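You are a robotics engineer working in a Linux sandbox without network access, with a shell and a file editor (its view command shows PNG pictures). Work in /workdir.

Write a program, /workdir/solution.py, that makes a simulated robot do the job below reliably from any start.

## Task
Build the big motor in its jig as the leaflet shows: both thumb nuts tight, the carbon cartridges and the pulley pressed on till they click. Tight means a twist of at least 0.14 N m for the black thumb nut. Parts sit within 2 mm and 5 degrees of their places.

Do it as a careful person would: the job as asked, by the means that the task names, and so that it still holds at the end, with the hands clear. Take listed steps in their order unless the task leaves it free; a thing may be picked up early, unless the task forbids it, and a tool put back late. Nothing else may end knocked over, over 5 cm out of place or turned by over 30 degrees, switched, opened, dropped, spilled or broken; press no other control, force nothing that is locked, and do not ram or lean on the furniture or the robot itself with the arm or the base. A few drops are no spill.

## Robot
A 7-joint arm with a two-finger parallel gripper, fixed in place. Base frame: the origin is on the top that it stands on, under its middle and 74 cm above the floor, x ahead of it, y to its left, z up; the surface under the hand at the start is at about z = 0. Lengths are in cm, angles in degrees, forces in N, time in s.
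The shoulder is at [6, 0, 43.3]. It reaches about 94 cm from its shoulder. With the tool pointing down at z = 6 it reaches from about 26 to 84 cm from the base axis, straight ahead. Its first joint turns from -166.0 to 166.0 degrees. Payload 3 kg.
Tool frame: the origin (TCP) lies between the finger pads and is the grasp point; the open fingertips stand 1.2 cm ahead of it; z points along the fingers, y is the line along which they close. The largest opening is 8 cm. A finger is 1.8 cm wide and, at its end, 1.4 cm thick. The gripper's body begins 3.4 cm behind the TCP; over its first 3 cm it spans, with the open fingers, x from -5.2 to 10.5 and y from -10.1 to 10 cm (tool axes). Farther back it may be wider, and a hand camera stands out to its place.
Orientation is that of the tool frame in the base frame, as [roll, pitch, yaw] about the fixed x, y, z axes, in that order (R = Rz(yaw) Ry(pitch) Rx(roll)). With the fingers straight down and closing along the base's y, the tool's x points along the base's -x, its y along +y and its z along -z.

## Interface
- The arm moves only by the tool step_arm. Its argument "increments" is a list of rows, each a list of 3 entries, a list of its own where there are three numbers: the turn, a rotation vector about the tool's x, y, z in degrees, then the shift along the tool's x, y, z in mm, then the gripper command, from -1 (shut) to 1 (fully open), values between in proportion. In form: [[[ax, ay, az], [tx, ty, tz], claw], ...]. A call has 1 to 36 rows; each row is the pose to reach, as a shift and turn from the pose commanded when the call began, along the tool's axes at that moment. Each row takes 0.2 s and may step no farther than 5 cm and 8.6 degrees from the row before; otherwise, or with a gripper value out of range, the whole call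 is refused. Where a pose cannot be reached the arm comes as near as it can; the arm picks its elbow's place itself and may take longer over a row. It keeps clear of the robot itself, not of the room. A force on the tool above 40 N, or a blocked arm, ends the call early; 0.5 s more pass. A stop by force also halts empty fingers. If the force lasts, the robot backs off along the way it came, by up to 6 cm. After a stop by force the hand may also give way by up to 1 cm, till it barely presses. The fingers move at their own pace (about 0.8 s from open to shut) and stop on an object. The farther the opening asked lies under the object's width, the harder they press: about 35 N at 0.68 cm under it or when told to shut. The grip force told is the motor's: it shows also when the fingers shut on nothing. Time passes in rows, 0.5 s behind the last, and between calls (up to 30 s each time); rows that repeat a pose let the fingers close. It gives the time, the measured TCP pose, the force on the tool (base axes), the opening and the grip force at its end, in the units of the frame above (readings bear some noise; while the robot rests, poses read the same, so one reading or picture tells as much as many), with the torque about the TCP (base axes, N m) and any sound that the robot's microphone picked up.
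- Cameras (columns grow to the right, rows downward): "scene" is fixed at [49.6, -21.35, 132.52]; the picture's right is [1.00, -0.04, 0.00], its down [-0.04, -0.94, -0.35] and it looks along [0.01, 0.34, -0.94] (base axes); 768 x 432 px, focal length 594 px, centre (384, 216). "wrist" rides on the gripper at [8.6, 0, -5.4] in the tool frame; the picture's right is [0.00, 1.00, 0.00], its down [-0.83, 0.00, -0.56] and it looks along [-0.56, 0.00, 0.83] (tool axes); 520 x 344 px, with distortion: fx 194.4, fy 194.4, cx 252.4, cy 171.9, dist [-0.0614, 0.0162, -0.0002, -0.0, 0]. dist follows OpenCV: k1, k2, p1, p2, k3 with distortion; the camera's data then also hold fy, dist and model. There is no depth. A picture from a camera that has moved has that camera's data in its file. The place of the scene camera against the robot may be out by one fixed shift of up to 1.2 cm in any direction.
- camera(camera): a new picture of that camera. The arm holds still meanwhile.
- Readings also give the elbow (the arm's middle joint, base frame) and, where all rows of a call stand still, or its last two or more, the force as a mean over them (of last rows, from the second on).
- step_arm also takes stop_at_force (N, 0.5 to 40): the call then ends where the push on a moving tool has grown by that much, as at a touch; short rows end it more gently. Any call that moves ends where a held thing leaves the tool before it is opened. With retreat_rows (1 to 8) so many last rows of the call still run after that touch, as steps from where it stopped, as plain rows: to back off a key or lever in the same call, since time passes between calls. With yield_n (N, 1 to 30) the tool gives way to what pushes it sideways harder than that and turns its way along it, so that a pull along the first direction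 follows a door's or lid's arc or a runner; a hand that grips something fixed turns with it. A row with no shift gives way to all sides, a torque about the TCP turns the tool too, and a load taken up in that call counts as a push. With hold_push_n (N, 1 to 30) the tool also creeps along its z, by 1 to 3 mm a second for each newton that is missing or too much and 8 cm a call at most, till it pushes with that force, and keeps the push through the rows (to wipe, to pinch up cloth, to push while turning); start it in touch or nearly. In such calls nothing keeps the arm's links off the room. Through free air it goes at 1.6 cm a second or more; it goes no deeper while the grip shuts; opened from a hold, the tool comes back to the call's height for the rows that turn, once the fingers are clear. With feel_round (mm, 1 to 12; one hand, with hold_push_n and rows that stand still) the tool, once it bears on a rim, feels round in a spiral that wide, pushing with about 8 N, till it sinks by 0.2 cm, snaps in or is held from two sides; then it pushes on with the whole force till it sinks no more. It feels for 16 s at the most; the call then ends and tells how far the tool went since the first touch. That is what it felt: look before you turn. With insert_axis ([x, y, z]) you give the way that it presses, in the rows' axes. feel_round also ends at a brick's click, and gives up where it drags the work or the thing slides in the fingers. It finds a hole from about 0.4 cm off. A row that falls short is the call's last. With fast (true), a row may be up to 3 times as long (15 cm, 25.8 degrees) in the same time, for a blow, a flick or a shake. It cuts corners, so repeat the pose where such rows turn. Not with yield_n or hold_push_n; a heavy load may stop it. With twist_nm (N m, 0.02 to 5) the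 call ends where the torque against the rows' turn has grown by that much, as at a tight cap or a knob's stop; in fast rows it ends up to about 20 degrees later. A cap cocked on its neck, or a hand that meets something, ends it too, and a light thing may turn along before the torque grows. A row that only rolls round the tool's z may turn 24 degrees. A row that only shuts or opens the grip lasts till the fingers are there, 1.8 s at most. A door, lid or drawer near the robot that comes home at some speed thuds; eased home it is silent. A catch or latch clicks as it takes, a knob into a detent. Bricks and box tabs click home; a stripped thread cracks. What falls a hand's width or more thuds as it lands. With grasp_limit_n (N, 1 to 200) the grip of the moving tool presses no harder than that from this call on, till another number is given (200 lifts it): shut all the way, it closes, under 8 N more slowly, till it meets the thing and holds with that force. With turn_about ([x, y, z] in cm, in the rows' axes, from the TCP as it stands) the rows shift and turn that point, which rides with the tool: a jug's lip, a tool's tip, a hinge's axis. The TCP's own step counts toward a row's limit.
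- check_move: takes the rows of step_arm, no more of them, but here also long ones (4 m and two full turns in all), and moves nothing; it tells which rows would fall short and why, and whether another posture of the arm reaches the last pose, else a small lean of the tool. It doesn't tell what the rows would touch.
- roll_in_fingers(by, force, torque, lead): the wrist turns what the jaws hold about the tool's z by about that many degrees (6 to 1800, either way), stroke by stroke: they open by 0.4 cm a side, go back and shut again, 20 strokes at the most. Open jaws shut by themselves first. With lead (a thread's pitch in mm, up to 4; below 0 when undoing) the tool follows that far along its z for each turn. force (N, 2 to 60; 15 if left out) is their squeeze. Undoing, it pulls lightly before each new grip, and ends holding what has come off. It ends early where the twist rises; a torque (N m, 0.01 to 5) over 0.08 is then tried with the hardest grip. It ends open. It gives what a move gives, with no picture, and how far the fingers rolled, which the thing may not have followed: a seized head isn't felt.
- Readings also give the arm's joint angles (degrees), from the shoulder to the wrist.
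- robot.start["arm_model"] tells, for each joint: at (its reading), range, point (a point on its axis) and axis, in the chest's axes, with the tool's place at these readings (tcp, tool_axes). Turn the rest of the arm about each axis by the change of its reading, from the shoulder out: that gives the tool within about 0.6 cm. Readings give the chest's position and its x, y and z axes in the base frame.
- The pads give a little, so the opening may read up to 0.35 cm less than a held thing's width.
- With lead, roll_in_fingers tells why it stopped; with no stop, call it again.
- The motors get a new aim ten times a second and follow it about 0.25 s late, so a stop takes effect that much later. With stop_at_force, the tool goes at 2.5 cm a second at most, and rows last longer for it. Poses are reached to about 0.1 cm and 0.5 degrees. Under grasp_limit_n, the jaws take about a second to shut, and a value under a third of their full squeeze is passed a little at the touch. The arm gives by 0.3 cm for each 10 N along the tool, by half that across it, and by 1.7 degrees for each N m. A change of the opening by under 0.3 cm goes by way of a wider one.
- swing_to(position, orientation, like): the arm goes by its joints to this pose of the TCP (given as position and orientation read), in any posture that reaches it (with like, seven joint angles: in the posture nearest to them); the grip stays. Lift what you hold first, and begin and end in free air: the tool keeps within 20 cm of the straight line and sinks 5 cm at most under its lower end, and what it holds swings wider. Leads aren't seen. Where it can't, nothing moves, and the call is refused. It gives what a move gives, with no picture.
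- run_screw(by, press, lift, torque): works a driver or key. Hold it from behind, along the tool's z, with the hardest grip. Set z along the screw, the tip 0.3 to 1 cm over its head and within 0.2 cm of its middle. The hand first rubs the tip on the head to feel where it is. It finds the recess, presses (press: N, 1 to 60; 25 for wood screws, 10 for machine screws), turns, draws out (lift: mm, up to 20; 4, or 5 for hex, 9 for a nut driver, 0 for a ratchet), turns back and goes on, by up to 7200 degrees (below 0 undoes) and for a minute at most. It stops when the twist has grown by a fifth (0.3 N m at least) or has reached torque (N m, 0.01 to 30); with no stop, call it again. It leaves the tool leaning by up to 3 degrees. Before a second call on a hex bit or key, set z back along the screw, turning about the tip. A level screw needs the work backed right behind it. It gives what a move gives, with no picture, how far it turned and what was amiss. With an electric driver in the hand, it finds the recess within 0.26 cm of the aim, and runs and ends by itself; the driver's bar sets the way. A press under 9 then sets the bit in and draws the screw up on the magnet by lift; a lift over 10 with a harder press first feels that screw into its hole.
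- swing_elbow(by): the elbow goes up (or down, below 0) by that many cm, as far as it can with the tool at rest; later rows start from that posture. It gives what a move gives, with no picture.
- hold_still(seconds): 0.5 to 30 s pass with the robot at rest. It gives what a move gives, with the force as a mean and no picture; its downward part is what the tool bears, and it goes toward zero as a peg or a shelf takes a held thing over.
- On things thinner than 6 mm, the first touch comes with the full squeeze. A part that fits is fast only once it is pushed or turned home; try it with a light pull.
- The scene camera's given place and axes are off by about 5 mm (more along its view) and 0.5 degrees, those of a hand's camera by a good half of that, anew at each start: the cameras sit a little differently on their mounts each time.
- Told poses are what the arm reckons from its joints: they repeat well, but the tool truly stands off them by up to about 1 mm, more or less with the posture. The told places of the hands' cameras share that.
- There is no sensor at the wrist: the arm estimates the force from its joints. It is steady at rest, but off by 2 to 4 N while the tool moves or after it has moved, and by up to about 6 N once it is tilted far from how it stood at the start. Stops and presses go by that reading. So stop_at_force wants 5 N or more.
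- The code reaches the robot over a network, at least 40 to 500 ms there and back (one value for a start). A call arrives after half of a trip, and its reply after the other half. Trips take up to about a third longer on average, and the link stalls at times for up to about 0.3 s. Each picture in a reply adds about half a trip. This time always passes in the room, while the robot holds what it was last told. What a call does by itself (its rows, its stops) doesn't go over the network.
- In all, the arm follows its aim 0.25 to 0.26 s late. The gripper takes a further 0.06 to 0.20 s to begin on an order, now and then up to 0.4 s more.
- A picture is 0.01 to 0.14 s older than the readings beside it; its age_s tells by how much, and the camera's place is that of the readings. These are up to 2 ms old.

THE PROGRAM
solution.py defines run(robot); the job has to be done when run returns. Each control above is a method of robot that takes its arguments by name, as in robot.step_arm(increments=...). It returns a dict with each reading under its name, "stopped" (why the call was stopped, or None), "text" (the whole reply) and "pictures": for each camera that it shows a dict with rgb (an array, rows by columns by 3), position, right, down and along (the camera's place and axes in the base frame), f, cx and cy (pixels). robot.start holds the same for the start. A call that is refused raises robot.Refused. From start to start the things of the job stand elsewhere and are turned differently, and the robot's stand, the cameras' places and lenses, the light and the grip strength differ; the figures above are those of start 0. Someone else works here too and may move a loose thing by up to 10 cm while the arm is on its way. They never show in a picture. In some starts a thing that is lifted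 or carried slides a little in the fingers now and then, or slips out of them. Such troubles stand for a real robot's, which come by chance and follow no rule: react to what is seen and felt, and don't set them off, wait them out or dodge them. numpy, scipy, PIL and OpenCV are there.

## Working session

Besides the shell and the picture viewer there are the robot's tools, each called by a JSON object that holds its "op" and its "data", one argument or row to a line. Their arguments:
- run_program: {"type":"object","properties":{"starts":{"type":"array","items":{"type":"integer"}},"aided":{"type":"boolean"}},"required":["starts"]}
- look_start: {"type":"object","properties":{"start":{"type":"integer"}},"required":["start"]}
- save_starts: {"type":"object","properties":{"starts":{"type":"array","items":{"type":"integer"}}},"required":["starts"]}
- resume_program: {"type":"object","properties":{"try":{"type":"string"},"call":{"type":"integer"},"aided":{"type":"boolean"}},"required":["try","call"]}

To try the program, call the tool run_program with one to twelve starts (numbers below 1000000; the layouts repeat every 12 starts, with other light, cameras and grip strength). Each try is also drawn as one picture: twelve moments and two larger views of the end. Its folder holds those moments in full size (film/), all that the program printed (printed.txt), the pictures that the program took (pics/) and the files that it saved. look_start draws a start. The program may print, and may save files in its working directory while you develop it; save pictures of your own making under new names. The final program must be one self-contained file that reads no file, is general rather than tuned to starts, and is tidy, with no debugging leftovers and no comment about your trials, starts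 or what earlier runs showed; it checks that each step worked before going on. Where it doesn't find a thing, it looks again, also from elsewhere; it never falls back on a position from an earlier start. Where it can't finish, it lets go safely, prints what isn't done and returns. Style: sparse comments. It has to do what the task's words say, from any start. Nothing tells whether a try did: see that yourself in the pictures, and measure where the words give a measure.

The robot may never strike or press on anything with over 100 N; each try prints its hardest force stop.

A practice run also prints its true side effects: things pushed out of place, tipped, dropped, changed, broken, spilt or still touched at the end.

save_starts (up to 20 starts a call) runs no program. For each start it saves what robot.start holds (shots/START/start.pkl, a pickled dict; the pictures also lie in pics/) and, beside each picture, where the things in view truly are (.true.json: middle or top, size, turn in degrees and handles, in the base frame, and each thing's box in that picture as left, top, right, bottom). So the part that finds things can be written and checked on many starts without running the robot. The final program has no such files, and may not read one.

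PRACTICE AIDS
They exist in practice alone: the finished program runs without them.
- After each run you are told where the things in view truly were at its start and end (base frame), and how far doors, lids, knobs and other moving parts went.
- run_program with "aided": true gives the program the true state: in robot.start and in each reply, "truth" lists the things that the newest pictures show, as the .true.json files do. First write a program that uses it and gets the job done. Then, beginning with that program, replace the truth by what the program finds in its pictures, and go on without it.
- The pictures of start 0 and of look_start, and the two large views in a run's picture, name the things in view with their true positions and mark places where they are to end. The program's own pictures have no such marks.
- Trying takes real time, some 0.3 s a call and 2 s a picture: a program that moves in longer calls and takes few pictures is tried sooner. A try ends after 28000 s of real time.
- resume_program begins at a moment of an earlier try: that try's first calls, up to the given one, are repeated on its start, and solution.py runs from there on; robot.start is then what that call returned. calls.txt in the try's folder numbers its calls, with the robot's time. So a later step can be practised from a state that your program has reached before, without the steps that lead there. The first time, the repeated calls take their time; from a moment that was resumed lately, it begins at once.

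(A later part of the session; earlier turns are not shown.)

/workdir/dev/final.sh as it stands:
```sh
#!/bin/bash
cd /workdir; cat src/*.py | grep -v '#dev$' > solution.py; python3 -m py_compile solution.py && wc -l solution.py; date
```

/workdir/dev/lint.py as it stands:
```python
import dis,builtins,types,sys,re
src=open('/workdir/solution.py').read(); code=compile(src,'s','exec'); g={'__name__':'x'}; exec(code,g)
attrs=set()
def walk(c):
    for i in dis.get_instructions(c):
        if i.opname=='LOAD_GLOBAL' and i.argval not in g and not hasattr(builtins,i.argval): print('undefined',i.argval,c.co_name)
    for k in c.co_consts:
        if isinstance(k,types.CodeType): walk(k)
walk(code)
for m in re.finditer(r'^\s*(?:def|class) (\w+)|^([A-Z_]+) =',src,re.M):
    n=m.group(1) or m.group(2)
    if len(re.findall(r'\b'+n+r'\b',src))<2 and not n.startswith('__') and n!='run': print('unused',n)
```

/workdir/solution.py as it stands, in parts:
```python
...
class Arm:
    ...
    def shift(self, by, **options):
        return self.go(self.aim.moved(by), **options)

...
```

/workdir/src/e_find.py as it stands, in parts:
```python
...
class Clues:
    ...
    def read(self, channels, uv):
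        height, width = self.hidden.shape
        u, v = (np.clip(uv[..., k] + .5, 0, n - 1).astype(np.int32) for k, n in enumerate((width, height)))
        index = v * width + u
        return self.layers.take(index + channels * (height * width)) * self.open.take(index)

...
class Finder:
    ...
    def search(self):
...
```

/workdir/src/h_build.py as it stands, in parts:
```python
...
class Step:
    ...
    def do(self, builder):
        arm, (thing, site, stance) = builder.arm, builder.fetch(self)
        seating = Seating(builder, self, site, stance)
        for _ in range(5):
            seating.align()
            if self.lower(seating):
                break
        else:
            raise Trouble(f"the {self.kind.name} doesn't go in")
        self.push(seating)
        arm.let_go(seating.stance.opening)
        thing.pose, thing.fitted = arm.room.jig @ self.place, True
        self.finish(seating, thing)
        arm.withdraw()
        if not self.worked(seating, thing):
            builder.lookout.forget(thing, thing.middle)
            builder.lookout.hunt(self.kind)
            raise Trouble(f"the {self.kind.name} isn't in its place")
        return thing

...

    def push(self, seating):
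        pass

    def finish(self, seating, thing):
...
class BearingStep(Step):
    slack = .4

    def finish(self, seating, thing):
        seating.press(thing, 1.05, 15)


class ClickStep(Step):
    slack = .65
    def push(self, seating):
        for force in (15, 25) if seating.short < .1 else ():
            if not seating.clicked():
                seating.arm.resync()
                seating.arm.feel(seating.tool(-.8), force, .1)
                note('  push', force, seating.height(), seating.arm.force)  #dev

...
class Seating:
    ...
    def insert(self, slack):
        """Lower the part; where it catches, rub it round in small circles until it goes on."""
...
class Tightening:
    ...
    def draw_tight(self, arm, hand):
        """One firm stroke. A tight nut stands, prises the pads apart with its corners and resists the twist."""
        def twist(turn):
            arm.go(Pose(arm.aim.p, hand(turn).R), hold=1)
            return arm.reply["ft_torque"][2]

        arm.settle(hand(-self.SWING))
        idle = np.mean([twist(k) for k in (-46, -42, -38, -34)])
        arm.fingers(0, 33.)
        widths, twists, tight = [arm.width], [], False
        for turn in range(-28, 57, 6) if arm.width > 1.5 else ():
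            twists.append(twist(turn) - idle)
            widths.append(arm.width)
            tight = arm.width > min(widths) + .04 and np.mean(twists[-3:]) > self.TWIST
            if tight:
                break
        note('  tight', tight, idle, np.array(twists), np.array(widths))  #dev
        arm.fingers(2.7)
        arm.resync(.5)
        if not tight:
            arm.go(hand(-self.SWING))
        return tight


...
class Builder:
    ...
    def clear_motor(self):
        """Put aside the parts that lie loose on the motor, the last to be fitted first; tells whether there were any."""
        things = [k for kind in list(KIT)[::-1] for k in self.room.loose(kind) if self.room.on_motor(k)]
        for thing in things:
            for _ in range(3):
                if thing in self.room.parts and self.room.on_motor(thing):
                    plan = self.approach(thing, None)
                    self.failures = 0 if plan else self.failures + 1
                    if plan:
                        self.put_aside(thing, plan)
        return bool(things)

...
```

```bash
cd /workdir && cat src/b_models.py | cut -c1-140
```

```text
# ---------------------------------------------------------------- the hand

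FINGER = [Convex(block((-.9, .9), (0, 1.45), (-.6, 1.2))),
          Convex(block((-.95, .95), (.7, 1.5), (-.55,)) + block((-1.05, 1.05), (1.6, 2.65), (-2.3,))),
          Convex(block((-1.05, 1.05), (1., 2.65), (-2.2, -3.5)))]
PALM = Convex(block((-1.45, 1.45), (-9.2, 9.2), (-3.4,)) + block((-1.8, 1.8), (-10.1, 10.1), (-4.1,))
              + block((-2.2, 2.2), (-9.6, 9.6), (-9.6,)))
BODY = [PALM,
        Convex(block((-5.3, -2.9), (-1.62, 1.62), (-4.45, -9.))),
        Convex([(x, y, -d) for x, d in ((7.5, 6.3), (10.1, 4.8), (11.4, 6.9), (8.8, 8.4)) for y in (-1.3, 1.3)]),
        Convex([(x, y, -d) for x, d in ((2., 8.), (8., 6.4), (8.8, 8.4), (2., 9.6)) for y in (-.6, .6)]),
        Convex(block((-2.6, 2.6), (-9.6, 9.6), (-7.5, -9.6))),
        Convex(np.vstack([lifted(arc(r, n=8), z) for r, z in ((4.8, -9.5), (6.5, -13.), (6.5, -27.))]))]
FINGER_CORNERS, BODY_CORNERS = (np.vstack([k.corners for k in pieces]) for pieces in (FINGER, BODY))


def finger_corners(width):
    one = FINGER_CORNERS + Y * width / 2
    return np.vstack([one, one * (1, -1, 1)])


def finger_distances(Q, width):
    Q = np.stack([Q[..., 0], np.abs(Q[..., 1]) - width / 2, Q[..., 2]], -1)
    return np.min([piece.distance(Q) for piece in FINGER], 0)


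def body_distances(Q):
    return np.min([piece.distance(Q) for piece in BODY], 0)


def finger_distance(Q, width):
    return finger_distances(Q[(np.abs(Q[:, 0]) < 3) & (np.abs(Q[:, 2] + 1) < 4)], width).min(initial=2.)


def body_distance(Q):
    return body_distances(Q[Q[:, 2] < -1.4]).min(initial=2.)


# ---------------------------------------------------------------- the parts

UPRIGHT, SIDE, OVER = Y * 0, Y * 90, Y * 180


def hole(r, x=0., y=0.):
    return arc(r, 360, 0, 20, (x, y))


def sector(inner, outer, middle, half):
    return np.vstack([arc(outer, middle - half, middle + half, 14), arc(inner, middle + half, middle - half, 14)])


def turned(material, *corners, centre=(0, 0)):
    return Lathe([k if len(k) == 3 else (*k, material) for k in corners], centre)


def post(material, r, z0, z1, centre, bore=0., floor=0.):
    top = [(bore, z1), (bore, floor), (0, floor)] if bore else [(0, z1)]
    return turned(material, (0, z0), (r, z0), (r, z1), *top, centre=centre)


class Hold:
    """The pads close along `closing` on a part that is `width` thick along the line from a to b."""

    def __init__(self, a, b, width, closing=Y, cost=0., bites=(.85, .45)):
        self.a, self.b = (np.array(k, float) if np.ndim(k) else k * Z for k in (a, b))
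        self.width, self.closing, self.cost, self.bites = width, np.array(closing, float), cost, bites


def by_faces(radius, height):
    return Hold((-radius, 0, height / 2), (radius, 0, height / 2), height, Z, 2., (.85,))


class Kind:
    """`turns` equal looks per turn (0: round). `rests` are the ways it may lie, `stands` those it can be put in."""

    def __init__(self, name, shape, holds, rests, turns=0, reversible=False, squeeze=15., stands=(UPRIGHT,)):
        self.name, self.shape, self.holds, self.turns = name, shape, holds, turns
        self.reversible, self.squeeze = reversible, squeeze
        self.colours = [k for k in sorted(set(shape.materials))
                        if shape.areas[shape.materials == k].sum() > .22 * shape.areas.sum()]
        self.rests, self.stands = [rot(k) for k in (UPRIGHT, *rests)], [rot(k) for k in stands]
        self.askew = [10, 18, 30][:2 * (shape.height < 1.2 * shape.radius) + (shape.height < .8 * shape.radius)]

    def resting(self, R, xy, floor):
        return Pose((*(xy - (R @ self.shape.middle)[:2]), floor - (self.shape.hull @ R[2]).min()), R)

    def lies(self, pose):
        """Whether the part is turned as it would be at rest on level ground."""
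        ups = [k.R[2] for k in self.stances(pose, 360)]
        return any(angle(up, k[2]) < 2 if self.turns else abs(angle(up, Z) - angle(k[2], Z)) < 2
                   for up in ups for k in self.rests)

    def stances(self, pose, step=10, flips=True):
        """The poses in which the part fills the same space."""
        if not self.turns and abs(pose.axis[2]) < .97:
            side = unit(np.cross(Z, pose.axis))
            pose = Pose(pose.p, np.column_stack([np.cross(side, pose.axis), side, pose.axis]))
        poses = [pose] + [pose @ Pose(Z * self.shape.height, rot(Y * 180))] * (self.reversible and flips)
        return [k @ at(yaw=a) for k in poses for a in range(0, 360, 360 // self.turns if self.turns else step)]

    def nearest(self, pose, wish):
        """Of the poses in which the part fills the same space, the one most like the wish."""
        poses = self.stances(pose, 360)
        if not self.turns:
            poses = [Pose(k.p, turn_onto(wish.axis, k.axis) @ wish.R) for k in poses]
        return min(poses, key=lambda k: k.gap(wish)[1])


def pole_kind(colour):
    holds = [Hold((*(1.82 * u), 0), (*(1.82 * u), 4.2), .77, (*u, 0), cost, ())
             for u, cost in zip(arc(1, 65, 115, 3), (1.5, 0, 1.5))]
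    holds += [Hold((0, 1.28, 0), (0, 1.28, 4.2), 3.48, rot(Z * roll) @ X, 2.5, (.84, .72)) for roll in (-13.6, 13.6)]
    holds += [Hold((0, 1.28, 0), (0, 1.28, 4.2), 3.58, X, 1., (.8, .5, .26)),
              Hold((-.9, 1.9, 2.1), (.9, 1.9, 2.1), 4.2, Z, 2., (.75, .45, .2))]
    rests = [rotvec(rot(X * 90) @ rot(Z * roll)) for roll in (0, 105, 166.4, 193.6)]
    return Kind(colour + " pole piece", Shape(Prism(sector(1.69, 2.2, 90, 54.5), 0, 4.2, colour)), holds, rests,
                turns=1, reversible=True, squeeze=30., stands=[UPRIGHT, X * -90, X * 90])


BEARING = Kind("ball bearing", Shape(turned(
    "race", (.42, .1), (.52, 0), (.62, 0, "seal"), (.93, 0), (1.1, 0), (1.1, .7), (.93, .7, "seal"),
    (.62, .7), (.52, .7), (.42, .6))), [Hold(0, .7, 2.2), by_faces(1., .7)], [SIDE], reversible=True)
POLES = BLUE_POLE, RED_POLE = pole_kind("blue"), pole_kind("red")
ARMATURE = Kind("armature", Shape(turned(
    "mirror", (0, 0), (.29, 0), (.4, .12), (.4, 2.3, "mixed"), (1.52, 2.3, "mixed"), (1.52, 5., "mixed"),
    (.7, 5., "mixed"), (.7, 5.45, "mixed"), (2.26, 5.45, "copper"), (2.26, 5.73, "copper"), (.88, 5.75, "black"),
    (.4, 5.76), (.4, 10.8), (.29, 10.92), (0, 10.92))),
    [Hold(6.6, 10.9, .8)], [Y * 77, Y * 110], squeeze=30., stands=[Y * 77])
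SPACER = Kind("brass spacer", Shape(turned(
    "brass", (.44, 0), (.64, 0), (.64, 1.6), (.44, 1.6))),
    [Hold(0, 1.6, 1.28), by_faces(.64, 1.6)], [SIDE], reversible=True)
HOUSING = Kind("motor housing", Shape(turned("mirror", (2.45, 0), (2.65, 0), (2.65, 6), (2.45, 6)), step=.35),
               [Hold(0, 6, 5.3, bites=())], [SIDE], reversible=True, squeeze=25.)
PLATE = Kind("end plate", Shape(
    Prism(rectangle(8.6, 5.4), 0, 1, "steel",
          [hole(.31, 3.3), hole(.31, -3.3), hole(.35, 0, 2.04), hole(.35, 0, -2.04), hole(.68)]),
    turned("steel", (1.12, 1), (1.33, 1), (1.33, 1.4), (1.12, 1.4)), step=.35),
    [Hold(0, 1, 5.4, bites=()), Hold((-4.3, 0, .5), (4.3, 0, .5), 5.4, cost=3., bites=(.35,))],
    [OVER, SIDE, X * 90], turns=2, squeeze=33., stands=[UPRIGHT, SIDE])
NUT = Kind("thumb nut", Shape(turned(
    "black", (.26, 0), (.65, 0), (.65, .4), (1.03, .4), (1.03, 1.4), (.26, 1.4))),
    [Hold(.4, 1.4, 2.05), by_faces(.65, 1.4)], [OVER, SIDE], stands=[UPRIGHT, SIDE])
CARTRIDGE = Kind("carbon cartridge", Shape(turned(
    "black", (0, 0), (.15, 0), (.28, .15), (.28, .5, "brass"), (.32, .5, "brass"), (.32, 1.6), (.58, 1.6), (.58, 2.75),
    (.52, 3), (.28, 3, "brass"), (0, 3)), step=.2),
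    [Hold(2.1, 3, 1.2), by_faces(.4, 3)], [Y * 78, SIDE, OVER], squeeze=30., stands=[Y * 78, Y * 135])
IMPELLER = Kind("impeller", Shape(
    turned("white", (.4, 0), (.68, 0), (.68, .92), (2.14, .92), (2.14, 1.07, "ribbed"),
           (.72, 1.07), (.72, 1.8), (.4, 1.8)),
    filled=turned("white", (.42, 1), (2.15, 1), (2.15, 1.8), (.42, 1.8))),
    [Hold(.9, 1.8, 4.25)], [OVER, Y * 32, SIDE], stands=[UPRIGHT, SIDE])
PULLEY = Kind("pulley", Shape(turned(
    "brass", (0, .9), (.42, .9), (.42, 0), (1.2, 0), (1.2, .3), (.95, .7), (1.2, 1.1), (1.2, 1.4), (0, 1.4))),
    [Hold(0, 1.4, 2.4), by_faces(1.1, 1.4)], [OVER, SIDE], squeeze=30., stands=[UPRIGHT, SIDE])
KIT = {BEARING: 2, BLUE_POLE: 1, RED_POLE: 1, ARMATURE: 1, SPACER: 1, HOUSING: 1, PLATE: 1, NUT: 2, CARTRIDGE: 2,
       IMPELLER: 1, PULLEY: 1}


# ---------------------------------------------------------------- the jig, about the motor's axis at table level

BOARD_TOP, ROD_X, ROD_TOP = 1.8, 3.3, 10.6
BOARD = Convex(block((-36, 36), (-9, 23), (-1, BOARD_TOP)))
PLANK = Shape(Prism(rectangle(72, 32, (0, 7)), 0, BOARD_TOP, "wood"), step=2.)
LEAFLET = Convex(block((-33, 20), (24.5, 48), (0,)) + block((-33, 20), (39.3, 48), (27,)))
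RAGS = [Convex(block((42, 64), (-10, 30), (0, 2)) + block((45, 64), (-8, 30), (5,))),
        Convex(block((20, 44), (26, 48), (0, 2)) + block((20, 44), (29, 48), (5,)))]
WORKSPACE = Convex(block((-48, 44), (-30, 28), (-1, 20)))
LABEL = Convex(block((-35.8, -25), (20.5, 23), (0, BOARD_TOP)))
STAND = Convex(block((-21, 14.6), (-12.6, 22.6), (6.8, 10.2)))
PEDESTAL = Convex(np.vstack([lifted(arc(12, n=16), z) for z in (0, 6.8)]))
MOTOR = Convex(np.vstack([lifted(arc(2.9, n=16), z) for z in (BOARD_TOP, 20)]))
SLOTS = [sector(1.61, 2.24, a, 58) for a in (90, 270)]
BELL = Shape(
    Prism(rectangle(8.4, 5.6), BOARD_TOP, 2.4, "steel", [hole(.63)]),
    Prism(rectangle(4, .13, (0, 2.735)), 2.35, 2.42, "red"), Prism(rectangle(4, .13, (0, -2.735)), 2.35, 2.42, "blue"),
    Prism(arc(2.4, n=48), 2.4, 3.3, "steel", [k[::-1] for k in SLOTS] + [arc(1.24, 360, 0, 36)]),
    Prism(SLOTS[0], 2.8, 2.9, "red"), Prism(SLOTS[1], 2.8, 2.9, "blue"),
    turned("steel", (.43, BOARD_TOP), (1.39, BOARD_TOP), (1.39, 3.2), (1.15, 3.2), (1.15, 2.95), (.43, 2.95)),
    *[turned("steel", (0, 2.4), (.21, 2.4), (.21, 9.3), (.25, 9.3), (.25, 10.5), (.15, ROD_TOP), (0, ROD_TOP),
             centre=(x, 0)) for x in (-ROD_X, ROD_X)], step=.3)
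PEGS, CUP, SOCKETS = [(-12.5, -4.5), (12.5, -4.5)], (-13.5, 3.), [(18.6, -4.5), (23.6, -4.5)]
PEG_SHOULDER = 2.6
FIXTURES = [(Shape(body), at(*xy)) for body, places in (
    (Prism(rectangle(10.7, 7.8), BOARD_TOP, 2.6, "wood", [rectangle(8.6, 5.8)[::-1]]), [(0, 0)]),
    (turned("steel", (0, BOARD_TOP), (.5, BOARD_TOP), (.5, 2.6), (.33, 2.6), (.33, 3.25), (0, 3.25)), PEGS),
    (post("wood", 2., BOARD_TOP, 5.2, (0, 0), 1.55, BOARD_TOP + .1), [CUP]),
    (Prism(rectangle(.8, 6), BOARD_TOP, 3., "wood"), [(13, 4), (18, 4)]),
    (post("wood", .85, BOARD_TOP, 3.6, (0, 0), .35, BOARD_TOP + .1), SOCKETS),
    (post("steel", .35, BOARD_TOP, 2.6, (0, 0)), [(-28.5, 4), (28.5, 4)])) for xy in places]
```

```bash
cd /workdir && grep -n -B8 -A6 "passed its limit" runs/036_start125/moves.txt | cut -c1-330 | head -40; ls runs/036_start125 | head -20
```

```text
68-68 camera 0 {'camera': 'wrist'} None None None None None None None
69-69 step_arm 2 {'stop_at_force': 12} 137.2 [51.04, 25.56, 5.25] [-180.0, 0.4, -139.5] [-0.2, 1.0, 0.1] 2.09 [28.5, 40.9, 0.7, 127.4, -1.8, 11.3, -9.6] None
70-70 step_arm 2 {'stop_at_force': 12} 138.3 [50.97, 25.44, 5.24] [-180.0, 0.4, -139.5] [-1.0, 1.0, 0.5] 2.09 [28.4, 40.8, 0.7, 127.6, -1.9, 11.2, -9.6] None
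71-71 step_arm 2 {'stop_at_force': 12} 139.4 [50.94, 25.47, 4.91] [-180.0, 0.4, -139.5] [0.2, 1.4, 1.6] 2.09 [28.5, 41.3, 0.7, 127.4, -1.9, 10.9, -9.6] None
72-72 step_arm 2 {'stop_at_force': 12} 140.6 [50.94, 25.47, 4.92] [-180.0, 0.4, -139.5] [0.2, 2.0, 1.5] 2.09 [28.4, 41.3, 0.7, 127.4, -1.9, 10.9, -9.6] None
73-73 step_arm 2 {'stop_at_force': 12} 141.7 [51.03, 25.41, 5.04] [-180.0, 0.4, -139.5] [0.3, 1.1, 0.6] 2.09 [28.3, 41.2, 0.7, 127.3, -1.9, 11.1, -9.7] None
74-74 step_arm 3 {'stop_at_force': 7} 143.0 [50.99, 25.48, 4.66] [180.0, 0.5, -139.6] [2.1, 0.0, 3.2] 2.09 [28.5, 41.8, 0.7, 127.1, -1.9, 10.7, -9.6] None
75-75 camera 0 {'camera': 'wrist'} None None None None None None None
76:76 step_arm 1 {} 145.9 [50.93, 25.46, 4.52] [-179.9, 0.0, -139.5] [-0.5, 1.8, 0.2] 3.21 [28.8, 41.9, 0.5, 126.8, -2.0, 11.3, -9.4] stopped in row 1: the force on the tool passed its limit at 40 N (the readings are from after the stop); the commanded pose is now the measured one
77-77 step_arm 1 {} 147.4 [50.93, 25.45, 4.52] [180.0, 0.0, -139.5] [-1.3, 0.6, 1.5] 2.9 [28.7, 41.9, 0.5, 126.8, -2.0, 11.3, -9.5] None
78-78 step_arm 3 {} 149.0 [50.93, 25.44, 5.9] [180.0, 0.0, -139.5] [-0.1, 0.0, -0.5] 2.9 [28.6, 39.7, 0.6, 127.9, -2.0, 12.4, -9.5] None
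79-79 step_arm 1 {} 149.9 [50.98, 25.54, 5.9] [180.0, -0.1, -139.5] [-0.8, 0.5, 0.4] 2.9 [28.7, 39.8, 0.6, 127.7, -2.0, 12.6, -9.4] None
80-80 step_arm 1 {} 151.4 [50.98, 25.54, 5.89] [180.0, 0.0, -139.5] [-0.7, 0.9, -0.1] 1.03 [28.7, 39.8, 0.6, 127.7, -2.0, 12.6, -9.4] None
81-81 step_arm 2 {'stop_at_force': 12} 152.6 [51.0, 25.55, 5.75] [180.0, 0.0, -139.5] [-0.7, 0.0, -0.6] 1.03 [28.7, 40.1, 0.6, 127.5, -2.0, 12.4, -9.4] None
82-82 step_arm 2 {'stop_at_force': 12} 153.7 [51.08, 25.47, 5.74] [180.0, -0.1, -139.5] [-0.7, 1.1, 0.6] 1.03 [28.6, 40.1, 0.6, 127.5, -2.0, 12.5, -9.5] None
calls.txt
film
film.png
log.txt
moves.txt
pics
printed.txt
rec.pkl
solution.py
state125.pkl
state158.pkl
state186.pkl
state210.pkl
state244.pkl
state280.pkl
state321.pkl
state351.pkl
state381.pkl
state457.pkl
state46.pkl
```

```bash
cd /workdir && cat > /tmp/rel.py <<'E'
import glob,re,ast
for d in sorted(glob.glob('runs/0[23][3567]_start*')):
    try: L=open(d+'/moves.txt').read().splitlines()
    except: continue
    for i,l in enumerate(L):
        if "'stop_at_force': 7" in l and 'camera' in L[i+1]:
            def g(l):
                m=re.findall(r'\[[^\]]*\]',l); w=re.search(r'\] ([\d.]+) \[',l)
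                return ast.literal_eval(m[0]),ast.literal_eval(m[2]),w.group(1), 'STOP' if 'limit' in l else ''
            try:
                a,b=g(l),g(L[i+2])
            except Exception as e: break
            if a[0][2]<5.2: print(d[5:],a[0][2],a[1][2],'->',b[0][2],b[1][2],b[2],b[3])
            break
E
python3 /tmp/rel.py
```

```text
033_start100 4.63 2.4 -> 4.56 -1.2 2.91 
033_start101 4.64 1.7 -> 4.59 -0.7 2.93 
033_start102 4.67 -1.0 -> 4.67 -2.2 2.91 
033_start103 4.7 4.1 -> 4.67 1.3 2.91 
033_start104 4.69 3.6 -> 4.61 2.3 2.9 
033_start105 4.66 3.9 -> 4.56 1.6 2.94 
033_start106 4.61 4.2 -> 4.55 3.9 2.86 
033_start107 4.69 2.4 -> 4.64 3.1 2.87 
033_start96 4.66 3.6 -> 4.62 1.0 2.93 
033_start97 4.73 4.8 -> 4.72 0.2 2.9 
033_start98 4.64 3.5 -> 4.53 -0.3 2.97 
033_start99 4.75 5.0 -> 4.62 1.3 2.88 
035_start108 4.55 2.8 -> 4.53 -0.8 3.51 STOP
035_start109 4.67 0.4 -> 4.67 0.2 2.9 
035_start110 4.68 1.5 -> 4.58 -1.5 2.91 
035_start111 4.68 2.4 -> 4.56 1.1 2.92 
035_start112 4.68 2.5 -> 4.53 0.2 2.9 
035_start113 4.67 2.1 -> 4.54 1.6 2.92 
035_start114 4.71 2.0 -> 4.67 0.6 2.9 
035_start115 4.64 0.9 -> 4.62 0.3 2.87 
035_start116 4.76 1.0 -> 4.62 -0.2 2.89 
035_start117 4.64 1.3 -> 4.54 -0.3 2.93 
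035_start118 4.69 2.3 -> 4.57 -0.6 2.9 
035_start119 4.61 4.8 -> 4.49 2.6 2.86 
036_start120 4.68 1.9 -> 4.55 1.3 2.94 
036_start121 4.62 1.0 -> 4.58 -0.1 3.11 
036_start122 4.71 4.0 -> 4.62 0.5 2.88 
036_start123 4.62 3.6 -> 4.5 3.3 2.91 
036_start124 4.63 3.3 -> 4.51 1.3 2.9 
036_start125 4.66 3.2 -> 4.52 0.2 3.21 STOP
036_start126 4.57 2.1 -> 4.58 3.1 2.87 
036_start127 4.61 1.2 -> 4.6 0.5 2.94 
036_start128 4.57 2.2 -> 4.55 -0.4 2.91 
036_start129 4.65 2.8 -> 4.57 2.4 2.91 
036_start130 4.65 3.3 -> 4.58 0.2 3.43 
036_start131 4.62 3.1 -> 4.61 1.8 2.86 
```

```bash
cd /workdir && cp -r src /tmp/src_036 && cat dev/ed.py && python3 - <<'E'
import sys; sys.path.insert(0,'dev')
from ed import *
f='src/h_build.py'
s=open(f).read()
def rep(a,b):
    global s
    assert s.count(a)==1,(a,s.count(a))
    s=s.replace(a,b)
rep("        self.push(seating)\n","        self.before_release(seating)\n")
rep("    def push(self, seating):\n        pass\n","    def before_release(self, seating):\n        pass\n")
rep("    def push(self, seating):\n        for force","    def before_release(self, seating):\n        for force")
rep("""    slack = .4

""","""    slack = .4

    def before_release(self, seating):
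        \"\"\"The opening fingertips have to clear the rim of the seat.\"\"\"
        seating.arm.shift(Z * .1)

""")
rep("""            tight = arm.width > min(widths) + .04 and np.mean(twists[-3:]) > self.TWIST
            if tight:
                break
""","""            tight = arm.width > min(widths) + .04 and np.mean(twists[-3:]) > self.TWIST
            if tight:
                print(f"{self.name}: it stands against {np.mean(twists[-3:]):.2f} N m.")
                break
""")
rep('''"""Put aside the parts that lie loose on the motor, the last to be fitted first; tells whether there were any."""''',
    '''"""Put aside what lies loose on the motor, the last part to be fitted first; tells whether there was any."""''')
open(f,'w').write(s)
E
dev/final.sh; python3 dev/lint.py; awk 'length>120 {print FILENAME": "FNR": "length}' solution.py; grep -n -i "SHAKEN\|audit\|note(\|mark(\|#dev\|traceback\|pickle\|open(\|truth" solution.py; grep -n "#" solution.py; python3 -m pyflakes solution.py
```

```text
import os; os.chdir('/workdir')
def sub(f,a,b):
    s=open(f).read()
    if a not in s: print('NOT FOUND',f,a[:70]); return
    open(f,'w').write(s.replace(a,b,1))
def cut(f,a,b,new):
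    s=open(f).read()
    if a not in s or b not in s[s.index(a):]: print('NOT FOUND',f,a[:70]); return
    i=s.index(a); j=s.index(b,i) if b else len(s); open(f,'w').write(s[:i]+new+s[j:])
2578 solution.py
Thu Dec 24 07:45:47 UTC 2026
1064:        def shaken(k, spread):
1069:                pose = shaken(k, (.2, .2, 0, 0, 0, 0)).turned(Z * turn, k.middle)
1080:                loose.append(self.freed(kind, shaken(max(loose, key=merit), np.repeat([.2, 9], 3))))
2553:        setbacks, shaken = collections.Counter(), False
2557:                if shaken:
2559:                    step, shaken = self.to_do[0], False
2564:                setbacks[step], shaken = setbacks[step] + 1, True
22:# ---------------------------------------------------------------- geometry
314:# ---------------------------------------------------------------- the hand
352:# ---------------------------------------------------------------- the parts
472:# ---------------------------------------------------------------- the jig, about the motor's axis at table level
505:# ---------------------------------------------------------------- pictures and model fitting
695:# ---------------------------------------------------------------- what stands where
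824:# ---------------------------------------------------------------- finding parts
826:# A line of tints (log R/G and log B/G, against the wood's), its breadth, the span of log brightness,
827:# and how much it counts against a material if it looks like the ground.
1246:# ---------------------------------------------------------------- the arm
1577:# ---------------------------------------------------------------- choosing grasps
1846:# ---------------------------------------------------------------- keeping track of the parts
2020:# ---------------------------------------------------------------- fitting one part
2319:# ---------------------------------------------------------------- the whole job
python3.13: No module named pyflakes
```

```bash
cd /workdir && sed -n 1,60p src/a_geom.py
```

```text
"""Builds the big motor in its jig.

The wrist camera finds the jig and the parts by fitting models of them to its pictures. Each part is gripped so that
it can go into its place, turned over on the table first where that is needed, aligned by sight, lowered by feel and
checked. Lengths are in cm, angles in degrees, forces in N.
"""
import collections
import contextlib
import functools
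import itertools
import math

import cv2
import numpy as np
from scipy.spatial import ConvexHull
from scipy.spatial.distance import cdist
from scipy.spatial.transform import Rotation

X, Y, Z = np.eye(3)


# ---------------------------------------------------------------- geometry

def unit(v):
    v = np.asarray(v, float)
    return v / np.maximum(np.linalg.norm(v, axis=-1, keepdims=True), 1e-12)


def norm(v):
    return float(np.linalg.norm(v))


def angle(a, b):
    return float(np.degrees(np.arccos(np.clip(unit(a) @ unit(b), -1, 1))))


def wrap(a, period=360.):
    return (a + period / 2) % period - period / 2


def heading(v):
    return float(np.degrees(np.arctan2(v[1], v[0])))


def rot(v):
    return cv2.Rodrigues(np.radians(np.asarray(v, float)))[0]


def rotvec(R):
    return np.degrees(Rotation.from_matrix(R).as_rotvec())


def turn_onto(a, b):
    n = np.cross(a, b)
    if norm(n) < 1e-9:
        n = np.cross(a, X if abs(a[0]) < .9 else Y)
    return rot(unit(n) * angle(a, b))


class Pose:
```

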